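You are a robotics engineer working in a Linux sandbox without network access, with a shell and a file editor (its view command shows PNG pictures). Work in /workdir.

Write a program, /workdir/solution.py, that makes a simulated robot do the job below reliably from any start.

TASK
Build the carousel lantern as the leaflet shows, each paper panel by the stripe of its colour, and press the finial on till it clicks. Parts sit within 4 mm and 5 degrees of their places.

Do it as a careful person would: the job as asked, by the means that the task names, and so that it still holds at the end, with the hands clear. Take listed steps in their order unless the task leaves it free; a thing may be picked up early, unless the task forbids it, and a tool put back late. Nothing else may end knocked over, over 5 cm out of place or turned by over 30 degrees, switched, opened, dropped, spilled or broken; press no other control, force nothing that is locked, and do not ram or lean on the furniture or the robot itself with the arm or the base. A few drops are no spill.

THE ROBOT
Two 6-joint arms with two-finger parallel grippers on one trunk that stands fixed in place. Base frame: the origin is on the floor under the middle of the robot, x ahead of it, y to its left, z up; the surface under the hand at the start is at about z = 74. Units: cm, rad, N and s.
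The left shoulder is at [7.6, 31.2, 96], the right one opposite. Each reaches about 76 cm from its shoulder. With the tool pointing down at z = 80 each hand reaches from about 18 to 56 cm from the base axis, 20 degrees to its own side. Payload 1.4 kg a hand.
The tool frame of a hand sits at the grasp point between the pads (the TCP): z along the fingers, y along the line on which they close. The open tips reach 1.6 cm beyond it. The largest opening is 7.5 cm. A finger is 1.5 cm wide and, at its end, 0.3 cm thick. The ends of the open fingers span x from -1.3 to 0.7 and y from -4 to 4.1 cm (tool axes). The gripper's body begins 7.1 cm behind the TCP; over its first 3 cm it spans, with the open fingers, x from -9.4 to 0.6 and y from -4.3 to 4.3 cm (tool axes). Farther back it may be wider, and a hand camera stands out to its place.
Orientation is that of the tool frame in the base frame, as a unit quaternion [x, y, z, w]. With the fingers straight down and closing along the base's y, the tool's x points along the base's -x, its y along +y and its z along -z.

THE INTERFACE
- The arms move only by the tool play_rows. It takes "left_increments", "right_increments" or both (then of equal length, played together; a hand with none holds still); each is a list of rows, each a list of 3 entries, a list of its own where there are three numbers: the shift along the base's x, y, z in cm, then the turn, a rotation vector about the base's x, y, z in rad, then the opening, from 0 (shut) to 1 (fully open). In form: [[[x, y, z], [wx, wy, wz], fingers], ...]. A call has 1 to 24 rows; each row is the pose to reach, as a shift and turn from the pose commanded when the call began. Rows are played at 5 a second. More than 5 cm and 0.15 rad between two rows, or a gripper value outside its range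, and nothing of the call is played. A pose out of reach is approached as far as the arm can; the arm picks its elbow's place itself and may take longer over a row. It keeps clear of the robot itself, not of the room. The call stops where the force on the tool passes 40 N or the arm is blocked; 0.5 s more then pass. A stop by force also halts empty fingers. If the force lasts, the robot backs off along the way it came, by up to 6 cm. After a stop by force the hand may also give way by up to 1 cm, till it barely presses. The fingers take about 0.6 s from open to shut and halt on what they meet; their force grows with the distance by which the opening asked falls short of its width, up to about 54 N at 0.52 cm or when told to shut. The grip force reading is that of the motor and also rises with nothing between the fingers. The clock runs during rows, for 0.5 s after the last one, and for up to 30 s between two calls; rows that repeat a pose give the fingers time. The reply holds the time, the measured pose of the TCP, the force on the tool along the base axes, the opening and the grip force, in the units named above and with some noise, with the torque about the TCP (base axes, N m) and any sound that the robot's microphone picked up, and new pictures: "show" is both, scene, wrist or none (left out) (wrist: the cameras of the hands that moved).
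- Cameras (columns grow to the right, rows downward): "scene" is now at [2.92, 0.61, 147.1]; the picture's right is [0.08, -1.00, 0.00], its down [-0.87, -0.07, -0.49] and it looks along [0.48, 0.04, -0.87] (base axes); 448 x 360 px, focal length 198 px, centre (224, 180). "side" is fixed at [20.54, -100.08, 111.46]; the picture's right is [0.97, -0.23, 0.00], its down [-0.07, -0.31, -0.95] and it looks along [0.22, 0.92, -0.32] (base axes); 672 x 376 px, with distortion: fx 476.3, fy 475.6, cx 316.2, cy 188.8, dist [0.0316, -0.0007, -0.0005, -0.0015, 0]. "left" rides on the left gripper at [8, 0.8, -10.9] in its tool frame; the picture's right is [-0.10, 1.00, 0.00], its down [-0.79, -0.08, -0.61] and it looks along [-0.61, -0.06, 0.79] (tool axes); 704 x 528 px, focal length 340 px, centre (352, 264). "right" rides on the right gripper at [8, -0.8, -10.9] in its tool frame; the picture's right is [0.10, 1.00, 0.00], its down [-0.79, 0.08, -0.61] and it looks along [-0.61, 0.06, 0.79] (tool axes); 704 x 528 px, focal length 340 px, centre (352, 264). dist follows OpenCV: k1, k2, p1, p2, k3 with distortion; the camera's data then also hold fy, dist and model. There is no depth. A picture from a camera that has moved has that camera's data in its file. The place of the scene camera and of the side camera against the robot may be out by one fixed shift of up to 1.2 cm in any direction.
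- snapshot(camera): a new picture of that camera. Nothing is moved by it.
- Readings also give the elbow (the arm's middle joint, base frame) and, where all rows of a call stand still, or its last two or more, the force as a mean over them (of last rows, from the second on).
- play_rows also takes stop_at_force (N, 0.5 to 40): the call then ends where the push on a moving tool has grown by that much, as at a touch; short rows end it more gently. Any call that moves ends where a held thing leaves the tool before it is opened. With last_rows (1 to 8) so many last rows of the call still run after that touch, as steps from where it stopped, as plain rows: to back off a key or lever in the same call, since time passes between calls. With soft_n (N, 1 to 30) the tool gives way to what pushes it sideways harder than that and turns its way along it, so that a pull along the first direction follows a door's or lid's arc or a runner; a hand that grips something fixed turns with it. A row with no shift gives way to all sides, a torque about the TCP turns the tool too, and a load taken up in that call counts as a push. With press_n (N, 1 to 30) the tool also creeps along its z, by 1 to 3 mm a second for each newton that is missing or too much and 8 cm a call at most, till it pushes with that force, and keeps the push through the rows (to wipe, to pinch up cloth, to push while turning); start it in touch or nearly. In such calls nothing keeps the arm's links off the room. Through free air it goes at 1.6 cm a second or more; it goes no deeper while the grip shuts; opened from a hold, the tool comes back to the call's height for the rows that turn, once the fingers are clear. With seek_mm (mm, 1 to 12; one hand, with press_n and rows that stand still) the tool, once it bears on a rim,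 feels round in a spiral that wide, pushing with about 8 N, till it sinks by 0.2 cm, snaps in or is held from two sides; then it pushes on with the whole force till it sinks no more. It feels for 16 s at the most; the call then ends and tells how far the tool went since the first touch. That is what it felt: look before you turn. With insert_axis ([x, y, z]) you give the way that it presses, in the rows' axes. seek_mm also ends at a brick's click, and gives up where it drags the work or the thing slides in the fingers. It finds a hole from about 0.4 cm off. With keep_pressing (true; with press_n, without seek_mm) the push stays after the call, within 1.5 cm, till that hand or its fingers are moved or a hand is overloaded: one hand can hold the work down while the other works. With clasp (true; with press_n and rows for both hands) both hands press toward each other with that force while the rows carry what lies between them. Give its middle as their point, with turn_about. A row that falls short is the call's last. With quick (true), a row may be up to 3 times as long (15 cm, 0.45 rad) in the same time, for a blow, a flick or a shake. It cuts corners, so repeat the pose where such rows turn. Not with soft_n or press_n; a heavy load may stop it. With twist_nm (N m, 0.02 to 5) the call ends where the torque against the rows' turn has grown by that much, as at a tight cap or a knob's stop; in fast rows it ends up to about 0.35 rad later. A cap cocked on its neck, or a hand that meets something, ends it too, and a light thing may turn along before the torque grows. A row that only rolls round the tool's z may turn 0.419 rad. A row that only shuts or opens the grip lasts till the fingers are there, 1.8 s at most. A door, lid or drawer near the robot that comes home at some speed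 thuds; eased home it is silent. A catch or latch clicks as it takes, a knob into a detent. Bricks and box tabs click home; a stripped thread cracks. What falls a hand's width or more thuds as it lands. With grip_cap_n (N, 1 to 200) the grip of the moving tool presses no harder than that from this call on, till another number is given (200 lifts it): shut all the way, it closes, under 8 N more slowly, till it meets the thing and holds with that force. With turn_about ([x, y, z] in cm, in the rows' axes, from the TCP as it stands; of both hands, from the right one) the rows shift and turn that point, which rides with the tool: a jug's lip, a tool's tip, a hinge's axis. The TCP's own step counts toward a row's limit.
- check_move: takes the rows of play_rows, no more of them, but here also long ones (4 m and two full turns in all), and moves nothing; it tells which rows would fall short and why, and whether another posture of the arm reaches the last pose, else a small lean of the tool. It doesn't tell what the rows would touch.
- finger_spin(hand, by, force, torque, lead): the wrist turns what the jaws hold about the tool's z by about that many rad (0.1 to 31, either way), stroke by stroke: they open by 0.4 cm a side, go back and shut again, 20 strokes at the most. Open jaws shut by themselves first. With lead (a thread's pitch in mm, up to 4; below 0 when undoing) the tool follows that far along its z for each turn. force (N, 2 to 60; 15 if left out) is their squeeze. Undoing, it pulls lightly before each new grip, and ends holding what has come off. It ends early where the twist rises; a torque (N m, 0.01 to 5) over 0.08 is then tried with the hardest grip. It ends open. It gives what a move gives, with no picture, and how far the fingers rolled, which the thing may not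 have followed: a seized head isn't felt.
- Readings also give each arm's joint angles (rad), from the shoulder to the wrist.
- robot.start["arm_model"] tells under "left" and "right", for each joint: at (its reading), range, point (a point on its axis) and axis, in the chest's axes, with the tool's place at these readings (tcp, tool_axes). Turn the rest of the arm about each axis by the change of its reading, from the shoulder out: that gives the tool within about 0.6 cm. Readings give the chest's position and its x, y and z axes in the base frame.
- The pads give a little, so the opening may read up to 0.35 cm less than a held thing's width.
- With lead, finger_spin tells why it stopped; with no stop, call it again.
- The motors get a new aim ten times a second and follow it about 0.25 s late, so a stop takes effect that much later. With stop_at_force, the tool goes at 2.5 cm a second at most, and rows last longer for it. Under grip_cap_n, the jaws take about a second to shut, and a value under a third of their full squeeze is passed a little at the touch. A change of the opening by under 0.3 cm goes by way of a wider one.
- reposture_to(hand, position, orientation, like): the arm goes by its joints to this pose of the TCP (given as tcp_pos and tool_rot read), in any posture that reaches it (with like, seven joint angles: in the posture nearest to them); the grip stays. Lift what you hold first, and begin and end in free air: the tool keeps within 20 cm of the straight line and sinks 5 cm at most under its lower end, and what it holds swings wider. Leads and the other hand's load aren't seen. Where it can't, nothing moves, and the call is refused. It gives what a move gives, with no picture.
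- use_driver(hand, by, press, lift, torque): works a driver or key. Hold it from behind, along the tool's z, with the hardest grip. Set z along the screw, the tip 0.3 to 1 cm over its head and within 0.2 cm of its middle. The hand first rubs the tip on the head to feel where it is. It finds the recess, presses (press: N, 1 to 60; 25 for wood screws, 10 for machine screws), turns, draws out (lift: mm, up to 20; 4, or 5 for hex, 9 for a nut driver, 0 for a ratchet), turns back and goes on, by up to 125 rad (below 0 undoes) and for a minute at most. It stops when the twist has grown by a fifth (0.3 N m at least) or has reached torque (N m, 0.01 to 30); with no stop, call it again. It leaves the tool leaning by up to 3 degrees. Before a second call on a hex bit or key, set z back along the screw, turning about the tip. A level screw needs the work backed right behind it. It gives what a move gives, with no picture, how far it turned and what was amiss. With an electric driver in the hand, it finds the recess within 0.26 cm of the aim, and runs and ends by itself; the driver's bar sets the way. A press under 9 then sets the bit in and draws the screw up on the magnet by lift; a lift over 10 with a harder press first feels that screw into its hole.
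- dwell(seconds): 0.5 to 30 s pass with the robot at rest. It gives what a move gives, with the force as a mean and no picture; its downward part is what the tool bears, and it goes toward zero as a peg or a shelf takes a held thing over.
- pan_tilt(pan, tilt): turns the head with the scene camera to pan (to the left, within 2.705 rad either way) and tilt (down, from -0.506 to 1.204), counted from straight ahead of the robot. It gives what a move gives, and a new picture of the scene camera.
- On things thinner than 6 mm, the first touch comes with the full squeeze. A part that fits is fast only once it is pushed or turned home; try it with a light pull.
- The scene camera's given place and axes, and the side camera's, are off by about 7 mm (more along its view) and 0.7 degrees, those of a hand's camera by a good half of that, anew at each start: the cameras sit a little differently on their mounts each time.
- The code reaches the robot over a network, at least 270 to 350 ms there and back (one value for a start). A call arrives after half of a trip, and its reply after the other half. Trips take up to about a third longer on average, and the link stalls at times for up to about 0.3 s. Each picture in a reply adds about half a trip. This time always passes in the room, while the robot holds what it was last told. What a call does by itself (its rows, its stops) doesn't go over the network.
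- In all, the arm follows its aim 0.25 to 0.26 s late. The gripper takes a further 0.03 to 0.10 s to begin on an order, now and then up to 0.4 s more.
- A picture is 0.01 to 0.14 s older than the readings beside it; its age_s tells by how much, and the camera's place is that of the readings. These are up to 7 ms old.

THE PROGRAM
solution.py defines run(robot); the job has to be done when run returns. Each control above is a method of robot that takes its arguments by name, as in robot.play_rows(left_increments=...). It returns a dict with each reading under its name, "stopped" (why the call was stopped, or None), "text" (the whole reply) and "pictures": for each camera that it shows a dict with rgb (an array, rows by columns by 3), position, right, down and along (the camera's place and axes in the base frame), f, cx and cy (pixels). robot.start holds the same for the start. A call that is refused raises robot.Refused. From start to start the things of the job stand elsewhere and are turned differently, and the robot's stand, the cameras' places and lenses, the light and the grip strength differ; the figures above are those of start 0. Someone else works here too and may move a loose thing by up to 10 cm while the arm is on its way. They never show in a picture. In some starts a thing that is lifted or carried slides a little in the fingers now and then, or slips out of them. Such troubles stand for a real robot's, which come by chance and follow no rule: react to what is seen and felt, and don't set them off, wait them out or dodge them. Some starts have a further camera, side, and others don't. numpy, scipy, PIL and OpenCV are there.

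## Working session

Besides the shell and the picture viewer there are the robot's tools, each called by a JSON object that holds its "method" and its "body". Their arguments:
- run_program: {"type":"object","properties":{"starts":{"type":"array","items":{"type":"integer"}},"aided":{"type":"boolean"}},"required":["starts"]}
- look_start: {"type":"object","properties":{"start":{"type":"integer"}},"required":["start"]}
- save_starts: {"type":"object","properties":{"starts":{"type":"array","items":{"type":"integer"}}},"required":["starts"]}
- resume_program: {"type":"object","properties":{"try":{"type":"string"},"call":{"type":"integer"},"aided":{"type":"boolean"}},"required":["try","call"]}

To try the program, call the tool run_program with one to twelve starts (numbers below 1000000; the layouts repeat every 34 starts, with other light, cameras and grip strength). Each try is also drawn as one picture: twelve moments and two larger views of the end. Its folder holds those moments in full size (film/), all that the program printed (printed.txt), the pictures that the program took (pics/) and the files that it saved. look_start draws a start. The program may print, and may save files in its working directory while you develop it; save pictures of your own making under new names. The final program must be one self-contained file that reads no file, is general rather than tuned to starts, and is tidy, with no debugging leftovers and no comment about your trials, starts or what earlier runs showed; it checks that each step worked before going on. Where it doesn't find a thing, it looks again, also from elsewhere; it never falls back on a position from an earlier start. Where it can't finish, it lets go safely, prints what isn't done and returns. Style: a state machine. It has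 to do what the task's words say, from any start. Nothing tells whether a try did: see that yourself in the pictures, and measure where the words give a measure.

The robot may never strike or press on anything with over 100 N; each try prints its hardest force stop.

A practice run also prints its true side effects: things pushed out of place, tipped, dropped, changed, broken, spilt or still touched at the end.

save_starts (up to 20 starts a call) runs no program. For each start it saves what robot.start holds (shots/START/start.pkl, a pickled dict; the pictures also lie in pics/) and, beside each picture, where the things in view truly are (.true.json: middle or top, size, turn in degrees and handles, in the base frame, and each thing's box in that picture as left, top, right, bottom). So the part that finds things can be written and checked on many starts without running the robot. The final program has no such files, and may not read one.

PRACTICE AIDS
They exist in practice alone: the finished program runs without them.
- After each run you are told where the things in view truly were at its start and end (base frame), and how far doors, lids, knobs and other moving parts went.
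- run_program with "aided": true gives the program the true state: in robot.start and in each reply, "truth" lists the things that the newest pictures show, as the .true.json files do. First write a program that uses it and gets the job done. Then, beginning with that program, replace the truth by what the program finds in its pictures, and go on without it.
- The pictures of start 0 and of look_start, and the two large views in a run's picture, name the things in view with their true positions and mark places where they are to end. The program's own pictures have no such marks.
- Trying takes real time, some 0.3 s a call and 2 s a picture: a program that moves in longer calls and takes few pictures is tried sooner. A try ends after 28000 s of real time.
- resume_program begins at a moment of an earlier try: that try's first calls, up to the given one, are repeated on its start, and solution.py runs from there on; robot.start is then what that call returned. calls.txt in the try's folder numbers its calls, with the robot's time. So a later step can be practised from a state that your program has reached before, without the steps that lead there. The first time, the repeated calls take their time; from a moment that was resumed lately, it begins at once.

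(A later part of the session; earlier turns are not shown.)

{"method": "run_program", "body": {"starts": [12,16,25,32,20,23,9,0,36,11,7,33], "aided": true}}

```text
start 12: the program ran to its end; ended at 412 s after 289 calls; force stops 0; side effects: none; picture: runs/012_start12/film.png
truly, at the start (base frame, cm): lantern base middle [39.7, -2.3, 75.4], turned 93.0 degrees; grooved post middle [37.8, 25.5, 83.0], turned -90.0 degrees; grooved post middle [43.6, 25.5, 83.0], turned -90.0 degrees; grooved post middle [49.4, 25.5, 83.0], turned -90.0 degrees; grooved post middle [55.2, 25.5, 83.0], turned -90.0 degrees; green paper panel middle [38.0, 38.0, 81.2], turned -90.0 degrees; red paper panel middle [43.8, 38.0, 81.2], turned -90.0 degrees; blue paper panel middle [49.6, 38.0, 81.2], turned -90.0 degrees; yellow paper panel middle [55.4, 38.0, 81.2], turned -90.0 degrees; tea light middle [30.1, 20.3, 74.9], turned 89.0 degrees; tea light middle [30.8, 31.4, 74.9], turned -29.0 degrees; bamboo spindle middle [55.2, 18.0, 80.4], turned -90.0 degrees; carp carousel middle [51.7, -22.8, 79.9], turned -86.0 degrees; top frame middle [51.9, -42.3, 76.6], turned 42.0 degrees; lotus finial middle [37.1, -27.4, 76.8], turned -175.0 degrees; bamboo board middle [46.5, 29.5, 75.6], turned -90.0 degrees
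truly, at the end (base frame, cm): lantern base middle [39.7, -2.3, 75.4], turned 93.0 degrees; grooved post middle [32.3, 4.3, 83.0], turned -87.0 degrees; grooved post middle [43.6, 25.5, 83.0], turned -90.0 degrees; grooved post middle [49.4, 25.5, 83.0], turned -90.0 degrees; grooved post middle [55.2, 25.5, 83.0], turned -90.0 degrees; green paper panel middle [38.0, 38.0, 81.2], turned -90.0 degrees; red paper panel middle [43.8, 38.0, 81.2], turned -90.0 degrees; blue paper panel middle [49.6, 38.0, 81.2], turned -90.0 degrees; yellow paper panel middle [55.4, 38.0, 81.2], turned -90.0 degrees; tea light middle [30.1, 20.3, 74.9], turned 89.0 degrees; tea light middle [30.8, 31.4, 74.9], turned -29.0 degrees; bamboo spindle middle [55.2, 18.0, 80.4], turned -90.0 degrees; carp carousel middle [51.7, -22.8, 79.9], turned -86.0 degrees; top frame middle [51.9, -42.3, 76.6], turned 42.0 degrees; lotus finial middle [37.1, -27.4, 76.8], turned -175.0 degrees; bamboo board middle [47.8, -33.5, 77.3], turned -86.0 degrees

start 16: the program ran to its end; ended at 605 s after 441 calls; force stops 0; side effects: none; picture: runs/012_start16/film.png
truly, at the start (base frame, cm): lantern base middle [34.3, 2.8, 75.4], turned 88.0 degrees; grooved post middle [32.8, 30.5, 83.0], turned -90.0 degrees; grooved post middle [38.6, 30.5, 83.0], turned -90.0 degrees; grooved post middle [44.4, 30.5, 83.0], turned -90.0 degrees; grooved post middle [50.2, 30.5, 83.0], turned -90.0 degrees; green paper panel middle [33.0, 43.0, 81.2], turned -90.0 degrees; red paper panel middle [38.8, 43.0, 81.2], turned -90.0 degrees; blue paper panel middle [44.6, 43.0, 81.2], turned -90.0 degrees; yellow paper panel middle [50.4, 43.0, 81.2], turned -90.0 degrees; tea light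 middle [26.0, 17.6, 74.9], turned -171.0 degrees; tea light middle [24.6, 30.5, 74.9], turned 151.0 degrees; bamboo spindle middle [50.2, 23.0, 80.4], turned -90.0 degrees; carp carousel middle [50.9, -9.0, 77.2], turned -2.0 degrees; top frame middle [36.7, -36.0, 76.6], turned 98.0 degrees; lotus finial middle [32.9, -20.8, 76.8], turned -32.0 degrees; bamboo board middle [41.5, -28.5, 77.3], turned -90.0 degrees
truly, at the end (base frame, cm): lantern base middle [34.3, 2.8, 75.4], turned 88.0 degrees; grooved post middle [27.6, 10.0, 83.0], turned -90.0 degrees; grooved post middle [38.6, 30.5, 83.0], turned -90.0 degrees; grooved post middle [44.4, 30.5, 83.0], turned -90.0 degrees; grooved post middle [50.2, 30.5, 83.0], turned -90.0 degrees; green paper panel middle [33.0, 43.0, 81.2], turned -90.0 degrees; red paper panel middle [38.8, 43.0, 81.2], turned -90.0 degrees; blue paper panel middle [44.6, 43.0, 81.2], turned -90.0 degrees; yellow paper panel middle [50.2, 43.0, 81.2], turned -90.0 degrees; tea light middle [26.0, 17.6, 74.9], turned -171.0 degrees; tea light middle [24.6, 30.5, 74.9], turned 151.0 degrees; bamboo spindle middle [50.2, 23.0, 80.4], turned -90.0 degrees; carp carousel middle [50.9, -9.0, 77.2], turned -2.0 degrees; top frame middle [36.7, -36.0, 76.6], turned 98.0 degrees; lotus finial middle [32.9, -20.8, 76.8], turned -32.0 degrees; bamboo board middle [41.5, -28.5, 77.3], turned -90.0 degrees

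start 25: the program ran to its end; ended at 683 s after 515 calls; force stops 0; side effects: none; picture: runs/012_start25/film.png
truly, at the start (base frame, cm): lantern base middle [43.7, -7.7, 75.4], turned -84.0 degrees; grooved post middle [32.8, 20.5, 83.0], turned -90.0 degrees; grooved post middle [38.6, 20.5, 83.0], turned -90.0 degrees; grooved post middle [44.4, 20.5, 83.0], turned -90.0 degrees; grooved post middle [50.2, 20.5, 83.0], turned -90.0 degrees; green paper panel middle [33.0, 33.0, 81.2], turned -90.0 degrees; red paper panel middle [38.8, 33.0, 81.2], turned -90.0 degrees; blue paper panel middle [44.6, 33.0, 81.2], turned -90.0 degrees; yellow paper panel middle [50.4, 33.0, 81.2], turned -90.0 degrees; tea light middle [22.4, 26.0, 74.9], turned -25.0 degrees; tea light middle [24.4, 11.8, 74.9], turned -39.0 degrees; bamboo spindle middle [50.2, 13.0, 80.4], turned -90.0 degrees; carp carousel middle [44.1, -27.6, 79.9], turned -94.0 degrees; top frame middle [37.1, -50.0, 76.5], turned 52.0 degrees; lotus finial middle [34.0, -23.6, 76.8], turned -50.0 degrees; bamboo board middle [41.5, 24.5, 75.6], turned -90.0 degrees
truly, at the end (base frame, cm): lantern base middle [43.7, -7.7, 75.4], turned -84.0 degrees; grooved post middle [36.1, -1.4, 83.0], turned -82.0 degrees; grooved post middle [38.6, 20.5, 83.0], turned -90.0 degrees; grooved post middle [44.4, 20.5, 83.0], turned -90.0 degrees; grooved post middle [50.2, 20.5, 83.0], turned -90.0 degrees; green paper panel middle [33.0, 33.0, 81.2], turned -90.0 degrees; red paper panel middle [38.8, 33.0, 81.2], turned -90.0 degrees; blue paper panel middle [44.6, 33.0, 81.2], turned -90.0 degrees; yellow paper panel middle [50.4, 33.0, 81.2], turned -90.0 degrees; tea light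 middle [22.4, 26.0, 74.9], turned -25.0 degrees; tea light middle [24.4, 11.8, 74.9], turned -39.0 degrees; bamboo spindle middle [50.2, 13.0, 80.4], turned -90.0 degrees; carp carousel middle [44.1, -27.6, 79.9], turned -94.0 degrees; top frame middle [37.1, -50.0, 76.5], turned 52.0 degrees; lotus finial middle [34.0, -23.6, 76.8], turned -50.0 degrees; bamboo board middle [38.8, -37.8, 77.3], turned -94.0 degrees

start 32: the program ran to its end; ended at 517 s after 366 calls; force stops 0; side effects: none; picture: runs/012_start32/film.png
truly, at the start (base frame, cm): lantern base middle [42.4, -10.1, 75.4], turned -88.0 degrees; grooved post middle [32.8, 15.5, 83.0], turned -90.0 degrees; grooved post middle [38.6, 15.5, 83.0], turned -90.0 degrees; grooved post middle [44.4, 15.5, 83.0], turned -90.0 degrees; grooved post middle [50.2, 15.5, 83.0], turned -90.0 degrees; green paper panel middle [33.0, 28.0, 81.2], turned -90.0 degrees; red paper panel middle [38.8, 28.0, 81.2], turned -90.0 degrees; blue paper panel middle [44.6, 28.0, 81.2], turned -90.0 degrees; yellow paper panel middle [50.4, 28.0, 81.2], turned -90.0 degrees; tea light middle [36.8, 8.7, 75.7], turned -102.0 degrees; tea light middle [25.4, 27.7, 74.9], turned 55.0 degrees; bamboo spindle middle [50.2, 8.0, 80.4], turned -90.0 degrees; carp carousel middle [42.8, -31.3, 77.6], turned 136.0 degrees; top frame middle [39.1, -51.1, 76.6], turned 145.0 degrees; lotus finial middle [25.5, -21.3, 76.0], turned 80.0 degrees; bamboo board middle [41.5, 19.5, 75.6], turned -90.0 degrees
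truly, at the end (base frame, cm): lantern base middle [42.4, -10.1, 75.4], turned -88.0 degrees; grooved post middle [35.2, -3.3, 83.0], turned -89.0 degrees; grooved post middle [38.6, 15.5, 83.0], turned -90.0 degrees; grooved post middle [44.4, 15.5, 83.0], turned -90.0 degrees; grooved post middle [50.2, 15.5, 83.0], turned -90.0 degrees; green paper panel middle [33.0, 28.0, 81.2], turned -90.0 degrees; red paper panel middle [38.8, 28.0, 81.2], turned -90.0 degrees; blue paper panel middle [44.6, 28.0, 81.2], turned -90.0 degrees; yellow paper panel middle [50.4, 28.0, 81.2], turned -90.0 degrees; tea light middle [36.8, 8.7, 75.7], turned -102.0 degrees; tea light middle [25.4, 27.7, 74.9], turned 55.0 degrees; bamboo spindle middle [50.2, 8.0, 80.4], turned -90.0 degrees; carp carousel middle [42.8, -31.3, 77.6], turned 136.0 degrees; top frame middle [39.1, -51.1, 76.6], turned 145.0 degrees; lotus finial middle [25.5, -21.3, 76.0], turned 80.0 degrees; bamboo board middle [42.9, -42.4, 77.3], turned -93.0 degrees

start 20: the program ran to its end; ended at 89 s after 36 calls; force stops 0; side effects: den spindle is still touched; picture: runs/012_start20/film.png
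truly, at the start (base frame, cm): lantern base middle [44.0, -14.1, 75.4], turned -94.0 degrees; grooved post middle [32.8, 15.5, 83.0], turned -90.0 degrees; grooved post middle [38.6, 15.5, 83.0], turned -90.0 degrees; grooved post middle [44.4, 15.5, 83.0], turned -90.0 degrees; grooved post middle [50.2, 15.5, 83.0], turned -90.0 degrees; green paper panel middle [33.0, 28.0, 81.2], turned -90.0 degrees; red paper panel middle [38.8, 28.0, 81.2], turned -90.0 degrees; blue paper panel middle [44.6, 28.0, 81.2], turned -90.0 degrees; yellow paper panel middle [50.4, 28.0, 81.2], turned -90.0 degrees; tea light middle [24.8, -18.5, 74.9], turned 158.0 degrees; tea light middle [25.2, 25.9, 74.9], turned 104.0 degrees; bamboo spindle middle [50.2, 8.0, 80.4], turned -90.0 degrees; carp carousel middle [46.0, -33.0, 79.9], turned -90.0 degrees; top frame middle [39.0, -53.8, 76.6], turned 47.0 degrees; lotus finial middle [25.0, -30.1, 76.0], turned 112.0 degrees; bamboo board middle [41.5, -43.5, 77.3], turned -90.0 degrees
truly, at the end (base frame, cm): lantern base middle [44.0, -14.1, 75.4], turned -94.0 degrees; grooved post middle [32.8, 15.5, 83.0], turned -90.0 degrees; grooved post middle [38.6, 15.5, 83.0], turned -90.0 degrees; grooved post middle [44.4, 15.5, 83.0], turned -90.0 degrees; grooved post middle [50.2, 15.5, 83.0], turned -90.0 degrees; green paper panel middle [33.0, 28.0, 81.2], turned -90.0 degrees; red paper panel middle [38.8, 28.0, 81.2], turned -90.0 degrees; blue paper panel middle [44.6, 28.0, 81.2], turned -90.0 degrees; yellow paper panel middle [50.4, 28.0, 81.2], turned -90.0 degrees; tea light middle [24.8, -18.5, 74.9], turned 158.0 degrees; tea light middle [25.2, 25.9, 74.9], turned 104.0 degrees; bamboo spindle middle [43.7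, -14.2, 84.7], turned -140.0 degrees; carp carousel middle [46.0, -33.0, 79.9], turned -90.0 degrees; top frame middle [39.0, -53.8, 76.6], turned 47.0 degrees; lotus finial middle [25.0, -30.1, 76.0], turned 112.0 degrees; leaflet middle [69.1, -10.2, 87.3], turned -86.0 degrees

start 23: the program ran to its end; ended at 434 s after 277 calls; force stops 0; side effects: none; picture: runs/012_start23/film.png
truly, at the start (base frame, cm): lantern base middle [42.2, -0.2, 75.4], turned -81.0 degrees; grooved post middle [32.8, 25.5, 83.0], turned -90.0 degrees; grooved post middle [38.6, 25.5, 83.0], turned -90.0 degrees; grooved post middle [44.4, 25.5, 83.0], turned -90.0 degrees; grooved post middle [50.2, 25.5, 83.0], turned -90.0 degrees; green paper panel middle [33.0, 38.0, 81.2], turned -90.0 degrees; red paper panel middle [38.8, 38.0, 81.2], turned -90.0 degrees; blue paper panel middle [44.6, 38.0, 81.2], turned -90.0 degrees; yellow paper panel middle [50.4, 38.0, 81.2], turned -90.0 degrees; tea light middle [24.2, -12.3, 74.9], turned -176.0 degrees; tea light middle [25.8, 20.9, 74.9], turned -111.0 degrees; bamboo spindle middle [50.2, 18.0, 80.4], turned -90.0 degrees; carp carousel middle [43.8, -23.4, 79.9], turned -85.0 degrees; top frame middle [41.3, -46.4, 76.5], turned -118.0 degrees; lotus finial middle [29.6, -13.1, 75.4], turned -9.0 degrees; bamboo board middle [41.5, 29.5, 75.6], turned -90.0 degrees
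truly, at the end (base frame, cm): lantern base middle [42.2, -0.2, 75.4], turned -81.0 degrees; grooved post middle [32.8, 25.5, 83.0], turned -90.0 degrees; grooved post middle [38.6, 25.5, 83.0], turned -90.0 degrees; grooved post middle [44.4, 25.5, 83.0], turned -90.0 degrees; grooved post middle [50.2, 25.5, 83.0], turned -90.0 degrees; green paper panel middle [33.0, 38.0, 81.2], turned -90.0 degrees; red paper panel middle [38.8, 38.0, 81.2], turned -90.0 degrees; blue paper panel middle [44.6, 38.0, 81.2], turned -90.0 degrees; yellow paper panel middle [50.4, 38.0, 81.2], turned -90.0 degrees; tea light middle [24.2, -12.3, 74.9], turned -176.0 degrees; tea light middle [25.8, 20.9, 74.9], turned -111.0 degrees; bamboo spindle middle [42.2, -0.2, 80.4], turned -51.0 degrees; carp carousel middle [42.1, -0.2, 85.3], turned -80.0 degrees; top frame middle [41.3, -46.3, 76.5], turned -118.0 degrees; lotus finial middle [29.6, -13.1, 75.4], turned -9.0 degrees; leaflet middle [70.9, 0.4, 87.3], turned -91.0 degrees

start 9: the program ran to its end; ended at 368 s after 223 calls; force stops 0; side effects: none; picture: runs/012_start9/film.png
truly, at the start (base frame, cm): lantern base middle [36.1, -7.5, 75.4], turned 164.0 degrees; grooved post middle [32.8, 20.5, 83.0], turned -90.0 degrees; grooved post middle [38.6, 20.5, 83.0], turned -90.0 degrees; grooved post middle [44.4, 20.5, 83.0], turned -90.0 degrees; grooved post middle [50.2, 20.5, 83.0], turned -90.0 degrees; green paper panel middle [33.0, 33.0, 81.2], turned -90.0 degrees; red paper panel middle [38.8, 33.0, 81.2], turned -90.0 degrees; blue paper panel middle [44.6, 33.0, 81.2], turned -90.0 degrees; yellow paper panel middle [50.4, 33.0, 81.2], turned -90.0 degrees; tea light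 middle [25.4, 34.3, 74.9], turned 56.0 degrees; tea light middle [29.2, 27.8, 75.7], turned -178.0 degrees; bamboo spindle middle [50.2, 13.0, 80.4], turned -90.0 degrees; carp carousel middle [46.2, -28.8, 79.9], turned -94.0 degrees; top frame middle [34.4, -50.0, 76.6], turned -123.0 degrees; lotus finial middle [31.4, -23.3, 76.8], turned -32.0 degrees; bamboo board middle [41.5, 24.5, 75.6], turned -90.0 degrees
truly, at the end (base frame, cm): lantern base middle [36.1, -7.5, 75.4], turned 164.0 degrees; grooved post middle [32.8, 20.5, 83.0], turned -90.0 degrees; grooved post middle [38.6, 20.5, 83.0], turned -90.0 degrees; grooved post middle [44.4, 20.5, 83.0], turned -90.0 degrees; grooved post middle [50.2, 20.5, 83.0], turned -90.0 degrees; green paper panel middle [33.0, 33.0, 81.2], turned -90.0 degrees; red paper panel middle [38.8, 33.0, 81.2], turned -90.0 degrees; blue paper panel middle [44.6, 33.0, 81.2], turned -90.0 degrees; yellow paper panel middle [50.4, 33.0, 81.2], turned -90.0 degrees; tea light middle [25.4, 34.3, 74.9], turned 56.0 degrees; tea light middle [29.2, 27.8, 75.7], turned -178.0 degrees; bamboo spindle middle [36.1, -7.5, 80.4], turned 165.0 degrees; carp carousel middle [36.1, -7.5, 85.3], turned -151.0 degrees; top frame middle [34.4, -50.0, 76.6], turned -123.0 degrees; lotus finial middle [31.4, -23.3, 76.8], turned -32.0 degrees; bamboo board middle [41.5, 24.5, 75.6], turned -90.0 degrees

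start 0: the program ran to its end; ended at 533 s after 351 calls; force stops 0; side effects: none; picture: runs/012_start0/film.png
truly, at the start (base frame, cm): lantern base middle [43.1, -11.4, 75.4], turned -94.0 degrees; grooved post middle [32.8, 15.5, 83.0], turned -90.0 degrees; grooved post middle [38.6, 15.5, 83.0], turned -90.0 degrees; grooved post middle [44.4, 15.5, 83.0], turned -90.0 degrees; grooved post middle [50.2, 15.5, 83.0], turned -90.0 degrees; green paper panel middle [33.0, 28.0, 81.2], turned -90.0 degrees; red paper panel middle [38.8, 28.0, 81.2], turned -90.0 degrees; blue paper panel middle [44.6, 28.0, 81.2], turned -90.0 degrees; yellow paper panel middle [50.4, 28.0, 81.2], turned -90.0 degrees; tea light middle [55.3, 20.2, 75.3], turned -96.0 degrees; tea light middle [24.0, 23.3, 74.9], turned 148.0 degrees; bamboo spindle middle [50.2, 8.0, 80.4], turned -90.0 degrees; carp carousel middle [41.1, -29.6, 77.6], turned -97.0 degrees; top frame middle [48.9, -48.0, 76.6], turned 105.0 degrees; lotus finial middle [27.7, -20.6, 76.0], turned 179.0 degrees; bamboo board middle [41.5, 19.5, 75.6], turned -90.0 degrees
truly, at the end (base frame, cm): lantern base middle [43.1, -11.4, 75.4], turned -94.0 degrees; grooved post middle [36.5, -4.0, 83.0], turned -92.0 degrees; grooved post middle [35.7, -18.0, 83.0], turned -4.0 degrees; grooved post middle [44.4, 15.5, 83.0], turned -90.0 degrees; grooved post middle [50.2, 15.5, 83.0], turned -90.0 degrees; green paper panel middle [33.0, 28.0, 81.2], turned -90.0 degrees; red paper panel middle [43.9, -12.2, 77.0], turned -86.0 degrees; blue paper panel middle [44.6, 28.0, 81.2], turned -90.0 degrees; yellow paper panel middle [50.4, 28.0, 81.2], turned -90.0 degrees; tea light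 middle [55.3, 20.2, 75.3], turned -96.0 degrees; tea light middle [24.0, 23.3, 74.9], turned 148.0 degrees; bamboo spindle middle [50.2, 8.0, 80.4], turned -90.0 degrees; carp carousel middle [41.1, -29.6, 77.6], turned -97.0 degrees; top frame middle [48.9, -48.0, 76.6], turned 105.0 degrees; lotus finial middle [27.7, -20.6, 76.0], turned 179.0 degrees; bamboo board middle [42.6, -42.9, 77.3], turned -86.0 degrees

start 36: the program ran to its end; ended at 419 s after 261 calls; force stops 0; side effects: none; picture: runs/012_start36/film.png
truly, at the start (base frame, cm): lantern base middle [42.4, -2.6, 75.4], turned 87.0 degrees; grooved post middle [33.5, 26.0, 83.0], turned -89.0 degrees; grooved post middle [39.3, 26.1, 83.0], turned -89.0 degrees; grooved post middle [45.1, 26.3, 83.0], turned -89.0 degrees; grooved post middle [50.9, 26.4, 83.0], turned -89.0 degrees; green paper panel middle [33.0, 38.5, 81.2], turned -89.0 degrees; red paper panel middle [38.8, 38.6, 81.2], turned -89.0 degrees; blue paper panel middle [44.6, 38.8, 81.2], turned -89.0 degrees; yellow paper panel middle [50.4, 38.9, 81.2], turned -89.0 degrees; tea light middle [31.8, 16.0, 75.7], turned -178.0 degrees; tea light middle [25.4, 42.4, 74.9], turned 26.0 degrees; bamboo spindle middle [51.0, 18.9, 80.4], turned -89.0 degrees; carp carousel middle [43.3, -23.5, 79.9], turned -87.0 degrees; top frame middle [42.8, -44.0, 76.6], turned 24.0 degrees; lotus finial middle [30.6, -19.7, 76.8], turned -103.0 degrees; bamboo board middle [42.1, 30.2, 75.6], turned -89.0 degrees
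truly, at the end (base frame, cm): lantern base middle [42.4, -2.6, 75.4], turned 87.0 degrees; grooved post middle [35.7, 4.7, 83.0], turned -92.0 degrees; grooved post middle [35.1, -9.3, 83.0], turned -3.0 degrees; grooved post middle [45.1, 26.3, 83.0], turned -89.0 degrees; grooved post middle [50.9, 26.4, 83.0], turned -89.0 degrees; green paper panel middle [35.4, -2.4, 83.2], turned 87.0 degrees; red paper panel middle [38.8, 38.6, 81.2], turned -89.0 degrees; blue paper panel middle [44.6, 38.8, 81.2], turned -89.0 degrees; yellow paper panel middle [50.4, 38.9, 81.2], turned -89.0 degrees; tea light middle [31.8, 16.0, 75.7], turned -178.0 degrees; tea light middle [25.4, 42.4, 74.9], turned 26.0 degrees; bamboo spindle middle [51.0, 18.9, 80.4], turned -89.0 degrees; carp carousel middle [43.3, -23.5, 79.9], turned -87.0 degrees; top frame middle [42.8, -44.0, 76.6], turned 24.0 degrees; lotus finial middle [30.6, -19.7, 76.8], turned -103.0 degrees; bamboo board middle [42.1, 30.2, 75.6], turned -89.0 degrees

start 11: the program ran to its end; ended at 436 s after 286 calls; force stops 0; side effects: none; picture: runs/012_start11/film.png
truly, at the start (base frame, cm): lantern base middle [43.1, -10.2, 75.4], turned -99.0 degrees; grooved post middle [32.8, 15.5, 83.0], turned -90.0 degrees; grooved post middle [38.6, 15.5, 83.0], turned -90.0 degrees; grooved post middle [44.4, 15.5, 83.0], turned -90.0 degrees; grooved post middle [50.2, 15.5, 83.0], turned -90.0 degrees; green paper panel middle [33.0, 28.0, 81.2], turned -90.0 degrees; red paper panel middle [38.8, 28.0, 81.2], turned -90.0 degrees; blue paper panel middle [44.6, 28.0, 81.2], turned -90.0 degrees; yellow paper panel middle [50.4, 28.0, 81.2], turned -90.0 degrees; tea light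 middle [28.2, 15.5, 75.4], turned 176.0 degrees; tea light middle [56.6, 20.4, 74.9], turned -56.0 degrees; bamboo spindle middle [50.2, 8.0, 80.4], turned -90.0 degrees; carp carousel middle [51.8, -34.0, 77.6], turned -95.0 degrees; top frame middle [36.2, -53.3, 76.6], turned 49.0 degrees; lotus finial middle [31.1, -34.3, 76.8], turned -18.0 degrees; bamboo board middle [40.4, -41.9, 77.3], turned -95.0 degrees
truly, at the end (base frame, cm): lantern base middle [43.1, -10.2, 75.4], turned -99.0 degrees; grooved post middle [35.1, -16.0, 83.0], turned -9.0 degrees; grooved post middle [37.3, -2.2, 83.0], turned -99.0 degrees; grooved post middle [44.4, 15.5, 83.0], turned -90.0 degrees; grooved post middle [50.2, 15.5, 83.0], turned -90.0 degrees; green paper panel middle [33.0, 28.0, 81.2], turned -90.0 degrees; red paper panel middle [36.8, -9.6, 83.2], turned -92.0 degrees; blue paper panel middle [44.6, 28.0, 81.2], turned -90.0 degrees; yellow paper panel middle [50.4, 28.0, 81.2], turned -90.0 degrees; tea light middle [28.2, 15.5, 75.4], turned 176.0 degrees; tea light middle [56.6, 20.4, 74.9], turned -56.0 degrees; bamboo spindle middle [50.2, 8.0, 80.4], turned -90.0 degrees; carp carousel middle [51.8, -34.0, 77.6], turned -95.0 degrees; top frame middle [36.2, -53.3, 76.6], turned 49.0 degrees; lotus finial middle [31.1, -34.3, 76.8], turned -18.0 degrees; bamboo board middle [40.4, -41.9, 77.3], turned -95.0 degrees

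start 7: the program ran to its end; ended at 135 s after 70 calls; force stops 0; side effects: none; picture: runs/012_start7/film.png
truly, at the start (base frame, cm): lantern base middle [46.2, -18.0, 75.4], turned -93.0 degrees; grooved post middle [37.8, 10.5, 83.0], turned -90.0 degrees; grooved post middle [43.6, 10.5, 83.0], turned -90.0 degrees; grooved post middle [49.4, 10.5, 83.0], turned -90.0 degrees; grooved post middle [55.2, 10.5, 83.0], turned -90.0 degrees; green paper panel middle [38.0, 23.0, 81.2], turned -90.0 degrees; red paper panel middle [43.8, 23.0, 81.2], turned -90.0 degrees; blue paper panel middle [49.6, 23.0, 81.2], turned -90.0 degrees; yellow paper panel middle [55.4, 23.0, 81.2], turned -90.0 degrees; tea light middle [28.9, 16.7, 74.9], turned 35.0 degrees; tea light middle [35.8, 36.1, 74.9], turned -140.0 degrees; bamboo spindle middle [55.2, 3.0, 80.4], turned -90.0 degrees; carp carousel middle [42.6, -37.6, 77.6], turned 7.0 degrees; top frame middle [48.6, -59.0, 76.6], turned -31.0 degrees; lotus finial middle [30.0, -37.0, 76.0], turned -77.0 degrees; bamboo board middle [46.5, 14.5, 75.6], turned -90.0 degrees
truly, at the end (base frame, cm): lantern base middle [46.2, -18.0, 75.4], turned -93.0 degrees; grooved post middle [37.8, 10.5, 83.0], turned -90.0 degrees; grooved post middle [43.6, 10.5, 83.0], turned -90.0 degrees; grooved post middle [49.4, 10.5, 83.0], turned -90.0 degrees; grooved post middle [55.2, 10.5, 83.0], turned -90.0 degrees; green paper panel middle [38.0, 23.0, 81.2], turned -90.0 degrees; red paper panel middle [43.8, 23.0, 81.2], turned -90.0 degrees; blue paper panel middle [49.6, 23.0, 81.2], turned -90.0 degrees; yellow paper panel middle [55.4, 23.0, 81.2], turned -90.0 degrees; tea light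 middle [28.9, 16.7, 74.9], turned 35.0 degrees; tea light middle [35.8, 36.1, 74.9], turned -140.0 degrees; bamboo spindle middle [55.2, 3.0, 80.4], turned -90.0 degrees; carp carousel middle [42.5, -37.4, 77.6], turned 7.0 degrees; top frame middle [48.6, -58.9, 76.6], turned -31.0 degrees; lotus finial middle [48.6, -58.9, 78.6], turned -136.0 degrees; bamboo board middle [47.3, -49.7, 77.3], turned -87.0 degrees
truly, parts that move: socket breaker turns from -28 (shut) to 28 (open) degrees: 28 at the start, 28 to 28 on the way, 28 at the end

start 33: the program ran to its end; ended at 164 s after 100 calls; force stops 1, the hardest at 40 N; side effects: none; picture: runs/012_start33/film.png
truly, at the start (base frame, cm): lantern base middle [43.8, -5.6, 75.4], turned -81.0 degrees; grooved post middle [37.8, 20.5, 83.0], turned -90.0 degrees; grooved post middle [43.6, 20.5, 83.0], turned -90.0 degrees; grooved post middle [49.4, 20.5, 83.0], turned -90.0 degrees; grooved post middle [55.2, 20.5, 83.0], turned -90.0 degrees; green paper panel middle [38.0, 33.0, 81.2], turned -90.0 degrees; red paper panel middle [43.8, 33.0, 81.2], turned -90.0 degrees; blue paper panel middle [49.6, 33.0, 81.2], turned -90.0 degrees; yellow paper panel middle [55.4, 33.0, 81.2], turned -90.0 degrees; tea light middle [66.1, 23.7, 74.9], turned -58.0 degrees; tea light middle [27.5, 15.5, 74.9], turned 146.0 degrees; bamboo spindle middle [55.2, 13.0, 80.4], turned -90.0 degrees; carp carousel middle [46.4, -25.8, 77.8], turned -40.0 degrees; top frame middle [42.5, -45.2, 76.6], turned 81.0 degrees; lotus finial middle [30.4, -31.2, 76.0], turned -146.0 degrees; bamboo board middle [46.5, 24.5, 75.6], turned -90.0 degrees
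truly, at the end (base frame, cm): lantern base middle [43.8, -5.6, 75.4], turned -81.0 degrees; grooved post middle [37.8, 20.5, 83.0], turned -90.0 degrees; grooved post middle [43.6, 20.5, 83.0], turned -90.0 degrees; grooved post middle [49.4, 20.5, 83.0], turned -90.0 degrees; grooved post middle [55.2, 20.5, 83.0], turned -90.0 degrees; green paper panel middle [38.0, 33.0, 81.2], turned -90.0 degrees; red paper panel middle [43.8, 33.0, 81.2], turned -90.0 degrees; blue paper panel middle [49.6, 33.0, 81.2], turned -90.0 degrees; yellow paper panel middle [55.4, 33.0, 81.2], turned -90.0 degrees; tea light middle [66.1, 23.7, 74.9], turned -58.0 degrees; tea light middle [27.5, 15.5, 74.9], turned 146.0 degrees; bamboo spindle middle [55.2, 13.0, 80.4], turned -90.0 degrees; carp carousel middle [46.4, -25.8, 77.8], turned -40.0 degrees; top frame middle [42.5, -45.2, 76.6], turned 80.0 degrees; lotus finial middle [42.5, -45.2, 78.6], turned -159.0 degrees; bamboo board middle [46.5, -38.5, 77.3], turned -90.0 degrees
```

```bash
cd /workdir; head -20 /tmp/mon.txt; for s in 12 16 25 32; do echo == $s; grep -E ">>|Trouble|Error|NOTE|re \[|trail|END" runs/012_start$s/log.txt | cut -c1-175 | sed 's/post 1//;s/byread.*F/F/;s/lag.*//' ; done
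```

```text
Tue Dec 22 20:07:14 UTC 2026
%CPU   RSS CMD
 0.5     0 [kdamond.0]
 0.4 13580 /process_api --firecracker-init --addr 0.0.0.0:2024 --max-ws-buffer-size 32768 --block-local-connections --lo
 0.0     0 [rcu_preempt]
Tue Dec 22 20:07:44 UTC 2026
%CPU   RSS CMD
 0.5     0 [kdamond.0]
 0.4 13580 /process_api --firecracker-init --addr 0.0.0.0:2024 --max-ws-buffer-size 32768 --block-local-connections --lo
 0.0     0 [rcu_preempt]
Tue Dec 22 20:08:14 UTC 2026
%CPU   RSS CMD
 0.5     0 [kdamond.0]
 0.4 13580 /process_api --firecracker-init --addr 0.0.0.0:2024 --max-ws-buffer-size 32768 --block-local-connections --lo
 0.0     0 [rcu_preempt]
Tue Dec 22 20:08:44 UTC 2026
%CPU   RSS CMD
== 12
  91 >> c  mm[0.9 -0.3 -1.9] deg[5.5 4.7 -0.2] F [-0.8  1.   2.6] 
 106 >> b  mm[-2.0 2.0 -0.6] deg[-2.7 -2.7 -0.5] F [-3.6  3.1  3.4] 
 121 >> d  mm[-1.6 1.9 -0.6] deg[3.4 3.2 0.2] F [-3.5  2.9  5.1] 
 136 >> f  mm[-1.7 1.3 -0.4] deg[5.3 4.7 -0.8] F [-4.2  3.   6.3] 
 157 >> a  mm[0.1 0.5 -5.1] deg[0.9 1.0 0.5] F [-2.3  2.7  0.5] 
 169 >> h  mm[0.1 0.2 -6.0] deg[-1.3 -1.3 0.7] F [-2.2  1.5  0.9] 
 180 >> e  mm[0.3 -0.0 -5.0] deg[-2.9 -2.5 0.1] F [-4.3  3.7 -0.3] 
 194 >> c  mm[-1.6 2.2 -0.6] deg[4.8 4.5 0.3] F [-3.1  2.9  4.1] 
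 207 >> b  mm[0.3 -0.2 -3.8] deg[-2.6 -3.1 0.1] F [-0.2  1.2  2.3] 
 223 >> d  mm[-0.2 0.6 -5.4] deg[3.3 3.1 0.6] F [-2.2  2.4  1.2] 
 237 >> f  mm[-0.3 0.6 -8.2] deg[4.9 5.5 0.1] F [-1.9  1.2  1.8] 
 255 >> a  mm[0.1 0.1 -6.2] deg[0.9 0.9 0.2] F [-2.5  2.2  1. ] 
 269 >> h  mm[-1.4 1.0 -0.9] deg[-1.2 -1.3 0.9] F [-2.1  2.3  5.6] 
 280 >> e  mm[0.5 -0.4 -5.5] deg[-2.6 -2.5 -0.0] F [-3.6  4.2  0. ] 
 296 >> c  mm[-0.1 0.9 -5.8] deg[5.0 5.0 0.3] F [-1.6  2.7  1.5] 
 308 >> b  mm[0.4 -0.2 -4.5] deg[-2.9 -3.0 0.1] F [-1.   0.3  1.5] 
 323 >> d  mm[-2.0 1.7 -1.0] deg[3.1 3.4 1.0] F [-4.4  4.9  4.1] 
 333 >> f  mm[-0.2 0.9 -8.7] deg[5.3 4.7 -0.0] F [-2.1  3.6  0.8] 
 344 >> a  mm[0.1 0.0 -5.2] deg[1.2 0.8 0.1] F [-1.5  1.3  2.7] 
 356 >> h  mm[0.3 0.1 -5.3] deg[-0.9 -1.5 -0.4] F [-1.8  3.1  1.5] 
 374 >> e  mm[0.4 -0.0 -5.9] deg[-2.7 -2.6 0.2] F [-4.   3.2  0.1] 
 387 >> c  mm[-0.2 0.7 -7.8] deg[5.1 4.9 0.8] F [-3.8  2.1  0.9] 
 392 >> seat  mm[0.5 -0.0 -19.2] deg[0.0 -0.0 0.1] F [ 2.3 -4.  -0.5] 
 397 >> DONE  mm[0.5 -0.2 -0.1] deg[0.1 -0.1 -0.5]
 403 before re [  3.9  -4.9 -14.   11.3 -15.4 -12. ]
 404 after re [  4.4  10.8 -16.7  23.8 -12.   -9.9]
 406 trail [ 1.2 11.3  7.4 12.7 11.1 11.6] [ 5.4 16.9 11.9 11.9 10.5  7. ]
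 408 trail [  0.7  -3.6 -22.2 -10.3 -17.8 -13.3] [ -2.4 -19.5 -18.3 -17.8 -14.3 -11.5]
 410 trail [ 4.9 11.9  8.5  9.4 10.3 11.3] [ 5.3 15.9 11.2 11.4 10.4  7.9]
 412 trail [ -6.5  -2.8 -16.1 -16.4 -10.8 -12.9] [ -3.1 -17.4 -17.9 -17.5 -13.6 -11.8]
 412 END cpu 32.68
== 16
 101 >> c  mm[-2.7 1.5 -0.4] deg[4.4 5.7 0.5] F [-3.   3.9  7.1] 
 118 >> b  mm[-2.3 2.6 -0.1] deg[-2.6 -3.4 0.1] F [-2.9  2.8  7.6] 
 140 >> d  mm[0.0 0.0 -3.1] deg[2.9 3.5 0.4] F [-0.9 -0.4  2.1] 
 166 >> f  mm[-2.4 2.7 -0.4] deg[5.2 5.1 -0.0] F [-2.2  2.5  8. ] 
 198 >> a  mm[-0.1 1.5 -0.1] deg[1.4 0.9 0.1] F [-3.8  2.6  6. ] 
 219 >> h  mm[-2.9 2.0 -0.3] deg[-1.6 -1.4 0.2] F [-3.5  3.7  7.8] 
 250 >> e  mm[0.8 -0.3 -5.0] deg[-3.1 -3.1 0.4] F [-2.2  3.  -1.3] 
 274 >> c  mm[0.1 0.7 -4.0] deg[5.0 5.2 -0.5] F [-2.2  0.5  2.3] 
 297 >> b  mm[0.8 -0.1 -4.3] deg[-2.5 -2.9 -0.2] F [-1.9  2.6  1.6] 
 320 >> d  mm[-2.5 3.7 -0.2] deg[4.0 4.1 -1.0] F [-4.5  3.2  7.4] 
 354 >> f  mm[-3.6 2.8 0.1] deg[5.2 5.4 -0.4] F [-3.6  4.3  8.7] 
 370 >> a  mm[0.3 -0.3 -3.7] deg[0.9 0.6 0.1] F [ 0.4 -0.1  1.9] 
 385 >> h  mm[-1.7 0.5 -0.2] deg[-1.5 -1.2 0.7] F [-3.9  2.8  5.3] 
 409 >> e  mm[0.9 -0.3 -4.0] deg[-2.8 -3.2 -0.1] F [-1.1  2.7 -0.4] 
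 429 >> c  mm[-0.4 0.5 -4.6] deg[4.9 5.9 0.1] F [-1.1  1.   2.1] 
 450 >> b  mm[-2.2 3.1 0.2] deg[-2.6 -3.0 -0.0] F [-5.8  3.3  7.8] 
 467 >> d  mm[0.1 0.3 -3.0] deg[3.2 3.2 -0.1] F [-1.1  1.3  1.8] 
 496 >> f  mm[-1.9 3.4 -0.3] deg[5.3 5.1 0.5] F [-4.3  2.7  8.5] 
 515 >> a  mm[0.5 -0.2 -3.2] deg[1.1 0.5 -0.1] F [-1.7  1.5  2.6] 
 525 >> h  mm[-2.2 1.9 -0.7] deg[-1.3 -0.7 -0.0] F [-4.1  4.3  6.7] 
 542 >> e  mm[0.6 -0.0 -4.7] deg[-3.0 -2.6 0.4] F [-3.2  2.7  0. ] 
 580 >> c  mm[-0.2 0.5 -4.9] deg[5.1 5.4 -0.1] F [-1.4  1.9  0.9] 
 584 >> seat  mm[0.7 -0.1 -19.6] deg[-0.3 -0.4 0.2] F [ 3.  -3.1  1.1] 
 590 >> DONE  mm[0.1 -0.5 0.4] deg[-0.0 -0.2 0.8]
 596 before re [  8.6  -7.2  -7.8  10.5  -6.9 -11.9]
 597 after re [  5.4   8.8 -18.4  20.3  -6.7 -11. ]
 599 trail [ 7.2  3.5 15.4  8.1 12.   7.2] [ 6.8 13.  13.5 10.  10.8  9.8]
 601 trail [ -8.3  -3.9 -14.  -14.8 -13.5 -11.9] [ -7.3  -9.7 -13.2 -17.4 -10.8 -10.2]
 603 trail [ 2.4  7.8  8.2 12.8 10.6 16. ] [ 6.1 12.  12.4 10.6 10.8 10.7]
 605 trail [ -8.3  -8.8  -9.5 -19.3 -10.8  -7.3] [ -7.5  -9.5 -12.5 -17.8 -10.8  -9.6]
 605 END cpu 40.80
== 25
 100 NOTE call 44 play_rows ['left hand out of reach, approached as far as the arm can: row 6 (row 6: the arm would meet the other arm; short by 0.4 cm and 0.017 rad)'] None
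 100 >> c  mm[-1.1 0.4 3.8] deg[4.6 4.1 0.2] F [-1.   2.4  1.3] 
 130 >> b  mm[0.2 1.1 -3.4] deg[-2.0 -3.3 -0.2] F [-2.7  4.   4.8] 
 162 NOTE call 95 play_rows ['left hand out of reach, approached as far as the arm can: row 4 (row 4: the arm would meet the other arm; short by 0.5 cm and 0.035 rad)'] None
 162 >> d  mm[-3.2 4.1 -2.6] deg[2.7 3.5 0.3] F [-3.9  4.5  3.5] 
 166 NOTE call 99 play_rows ['left hand out of reach, approached as far as the arm can: row 2 (row 2: the arm would meet the other arm; short by 0.3 cm and 0.017 rad)'] None
 171 NOTE call 103 play_rows ['left hand out of reach, approached as far as the arm can: row 2 (row 2: the arm would meet the other arm; short by 2.3 cm and 0.07 rad)'] None
 185 NOTE call 115 play_rows ['left hand out of reach, approached as far as the arm can: row 1 (row 1: the arm would meet the other arm; short by 0.3 cm and 0.017 rad)'] None
 192 NOTE call 121 play_rows ['left hand out of reach, approached as far as the arm can: row 2 (row 2: the arm would meet the other arm; short by 0.4 cm and 0.017 rad)'] None
 192 >> f  mm[-1.1 0.3 5.0] deg[5.1 3.4 -0.1] F [-0.9  2.2  1.1] 
 218 >> a  mm[-0.1 0.5 -11.2] deg[2.4 1.0 0.6] F [-0.6  2.3  1.4] 
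 246 >> h  mm[0.3 0.2 -10.9] deg[-0.8 -1.7 -0.5] F [-2.9  3.7  1.4] 
 272 >> e  mm[0.4 -0.1 -11.4] deg[-2.4 -2.4 0.2] F [-3.5  3.6  0.6] 
 282 NOTE call 193 play_rows ['left hand out of reach, approached as far as the arm can: row 2 (row 2: the arm would meet the other arm; short by 0.6 cm and 0.017 rad)'] None
 294 NOTE call 204 play_rows ['left hand out of reach, approached as far as the arm can: row 2 (row 2: the arm would meet the other arm; short by 1.1 cm and 0.052 rad)'] None
 301 NOTE call 210 play_rows ['left hand out of reach, approached as far as the arm can: row 2 (row 2: the arm would meet the other arm; short by 0.3 cm and 0.017 rad)'] None
 302 NOTE call 211 play_rows ['left hand out of reach, approached as far as the arm can: row 1 (row 1: the arm would meet the other arm; short by 0.5 cm and 0.017 rad)'] None
 302 >> c  mm[-1.9 4.5 4.5] deg[5.9 5.2 -1.1] F [-2.1  2.5  0.7] 
 332 >> b  mm[0.7 0.0 -10.3] deg[-1.9 -3.7 -0.9] F [-2.2  3.6  1.7] 
 344 NOTE call 244 play_rows ['left hand out of reach, approached as far as the arm can: row 5 (row 5: the arm would meet the other arm; short by 0.6 cm and 0.035 rad)'] None
 344 >> d  mm[-1.7 3.5 -0.6] deg[3.4 3.3 -0.5] F [-4.9  4.6  3.3] 
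 348 NOTE call 248 play_rows ['left hand out of reach, approached as far as the arm can: row 2 (row 2: the arm would meet the other arm; short by 0.5 cm and 0.0 rad)'] None
 355 NOTE call 255 play_rows ['left hand out of reach, approached as far as the arm can: row 2 (row 2: the arm would meet the other arm; short by 0.3 cm and 0.0 rad)'] None
 364 NOTE call 264 play_rows ['left hand out of reach, approached as far as the arm can: row 3 (row 3: the arm would meet the other arm; short by 0.4 cm and 0.017 rad)'] None
 364 >> f  mm[-4.0 2.6 -0.0] deg[4.9 5.4 0.9] F [-4.5  4.6 -0.2] 
 386 >> a  mm[-0.1 -0.1 -7.7] deg[0.5 1.5 0.1] F [-0.7  1.4  1.1] 
 415 >> h  mm[0.1 0.0 -8.8] deg[-2.1 0.1 0.5] F [-3.4  4.  -0.2] 
 447 >> e  mm[3.0 -2.7 -0.3] deg[-3.3 -2.6 0.1] F [-4.3  5.   4. ] 
 456 NOTE call 337 play_rows ['left hand out of reach, approached as far as the arm can: row 4 (row 4: the arm would meet the other arm; short by 0.4 cm and 0.0 rad)'] None
 456 >> c  mm[-0.9 1.8 0.9] deg[4.0 5.0 0.4] F [-0.7  0.6  1.1] 
 494 >> b  mm[0.0 -0.5 -10.1] deg[-5.1 0.4 0.2] F [-1.7  2.5  1.7] 
 524 >> d  mm[-2.2 3.0 -0.6] deg[2.8 4.0 -0.1] F [-5.7  4.1  4.2] 
 534 NOTE call 400 play_rows ['left hand out of reach, approached as far as the arm can: row 5 (row 5: the arm would meet the other arm; short by 0.4 cm and 0.017 rad)'] None
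 534 >> f  mm[-0.9 1.0 3.0] deg[3.9 4.6 0.5] F [-1.  -0.1  1.1] 
 551 >> a  mm[-0.2 0.3 -10.6] deg[1.0 0.6 0.2] F [-1.8  2.2  2.1] 
 582 >> h  mm[0.1 0.1 -8.4] deg[-1.7 -1.5 -0.0] F [-0.6  0.2  2.4] 
 598 >> e  mm[0.5 -0.3 -11.5] deg[-2.9 -2.2 0.8] F [-4.2  3.8  1. ] 
 625 NOTE call 474 play_rows ['left hand out of reach, approached as far as the arm can: row 3 (row 3: the arm would meet the other arm; short by 0.4 cm and 0.017 rad)'] None
 625 >> c  mm[-2.6 3.0 0.3] deg[4.4 4.8 0.2] F [-2.1  1.9  0.7] 
 658 >> b  mm[0.4 0.0 -6.2] deg[-3.1 -3.1 0.5] F [-3.1  3.8  0.4] 
 662 >> seat  mm[0.7 0.1 -19.2] deg[-0.4 0.0 0.2] F [-4.8  5.5  1.6] 
 667 >> DONE  mm[0.4 0.1 -0.6] deg[0.5 -0.1 1.5]
 674 before re [ 14.9   2.4 -21.   38.  -30.8 -28.4]
 675 after re [  8.6  10.7 -17.5  23.6 -18.  -17.9]
 677 trail [10.7  2.4 13.5  9.6 10.   7.4] [ 8.2  5.8 10.9 15.6 17.2 10.1]
 679 trail [  0.8  -2.4 -17.3 -13.7 -15.  -14.5] [ -6.8 -37.4 -21.7 -13.8 -11.7 -11.9]
 681 trail [ 3.7 -2.1 11.3 13.6 12.7 10.3] [ 7.5  4.2 11.  15.2 16.3 10.2]
 683 trail [-10.9  -6.9 -13.5 -13.5 -11.2  -9.5] [ -7.5 -35.3 -20.1 -13.8 -11.6 -11.4]
 683 END cpu 45.85
== 32
 106 >> c  mm[-1.7 2.0 -0.5] deg[5.5 4.5 0.2] F [-2.1  4.3  1.8] 
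 124 >> b  mm[0.5 0.0 -4.4] deg[-2.7 -3.3 -0.0] F [-0.6  1.2  1.7] 
 143 >> d  mm[-1.7 2.1 -0.4] deg[3.2 2.8 0.4] F [-3.   4.6  2.5] 
 172 >> f  mm[-1.8 1.5 -0.5] deg[4.8 4.7 -0.2] F [-0.8  1.4  4.3] 
 203 >> a  mm[0.2 0.3 -3.9] deg[0.8 0.5 0.1] F [-1.4  1.9  0.9] 
 235 >> h  mm[0.4 -0.1 -5.2] deg[-1.3 -1.6 -0.5] F [-2.4  4.4  0. ] 
 259 >> e  mm[0.3 -0.4 -4.7] deg[-2.8 -2.8 0.1] F [-4.1  5.   0.1] 
 276 >> c  mm[0.1 0.7 -4.3] deg[4.1 4.3 0.8] F [0.3 0.6 1.4] 
 290 >> b  mm[0.3 0.0 -4.0] deg[-2.8 -3.4 -0.3] F [-1.9  1.7  1.1] 
 311 >> d  mm[0.2 0.3 -3.3] deg[2.9 2.7 0.1] F [0.1 0.5 2. ] 
 339 >> f  mm[-1.4 3.3 -0.4] deg[5.1 4.9 -0.2] F [-3.2  4.5  3.3] 
 352 >> a  mm[0.2 -0.0 -3.3] deg[0.7 0.2 0.2] F [-0.9  2.3  1.2] 
 376 >> h  mm[0.4 0.1 -5.5] deg[-1.3 -1.7 0.3] F [-3.2  3.5  1.2] 
 387 >> e  mm[0.4 -0.0 -4.9] deg[-2.5 -2.6 0.2] F [-4.   4.4 -0.5] 
 400 >> c  mm[-2.4 2.5 -0.4] deg[4.8 4.9 0.0] F [-3.6  5.9  2.7] 
 415 >> b  mm[0.5 -0.5 -4.6] deg[-3.1 -3.2 0.1] F [-1.6  3.3  1.2] 
 428 >> d  mm[0.7 0.1 -2.6] deg[2.8 2.7 0.1] F [-2.7  2.7  1.3] 
 443 >> f  mm[-2.6 2.1 -0.5] deg[4.5 5.0 0.0] F [-1.5  1.6  4.7] 
 453 >> a  mm[0.1 0.2 -5.7] deg[0.7 0.8 0.2] F [-1.6  3.2  0.7] 
 463 >> h  mm[0.3 0.1 -4.3] deg[-1.3 -1.6 0.0] F [-2.5  4.9  0.5] 
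 477 >> e  mm[0.4 -0.0 -6.0] deg[-2.7 -2.5 0.1] F [-4.5  5.2 -0.8] 
 491 >> c  mm[0.2 0.8 -4.2] deg[4.5 4.7 0.1] F [-3.4  3.9  1.5] 
 496 >> seat  mm[0.6 0.2 -19.5] deg[-0.1 -0.3 -0.0] F [ 4.3 -5.2  1.8] 
 501 >> DONE  mm[0.4 -0.1 -0.1] deg[0.1 0.0 -0.7]
 508 before re [ 10.6 -11.6  14.6   8.7 -14.6 -16.8]
 509 after re [  5.3   3.3 -12.5  12.5 -11.4  -9.5]
 510 trail [ 6.1  2.6 13.3 11.3 11.  11.9] [ 8.  17.4 12.3 12.6 12.6 11.1]
 512 trail [ -7.5 -13.3  -4.  -19.9 -12.7 -13.3] [ -6.5 -22.3 -18.6 -15.  -11.8 -12.6]
 514 trail [12.3  9.6  8.2  9.9  6.3  7. ] [ 8.7 15.8 11.5 12.  11.6 10.3]
 517 trail [ -3.4  -7.9  -6.2 -19.1 -15.3 -16.7] [ -5.9 -20.2 -17.  -15.8 -12.5 -13.4]
 517 END cpu 43.50
```

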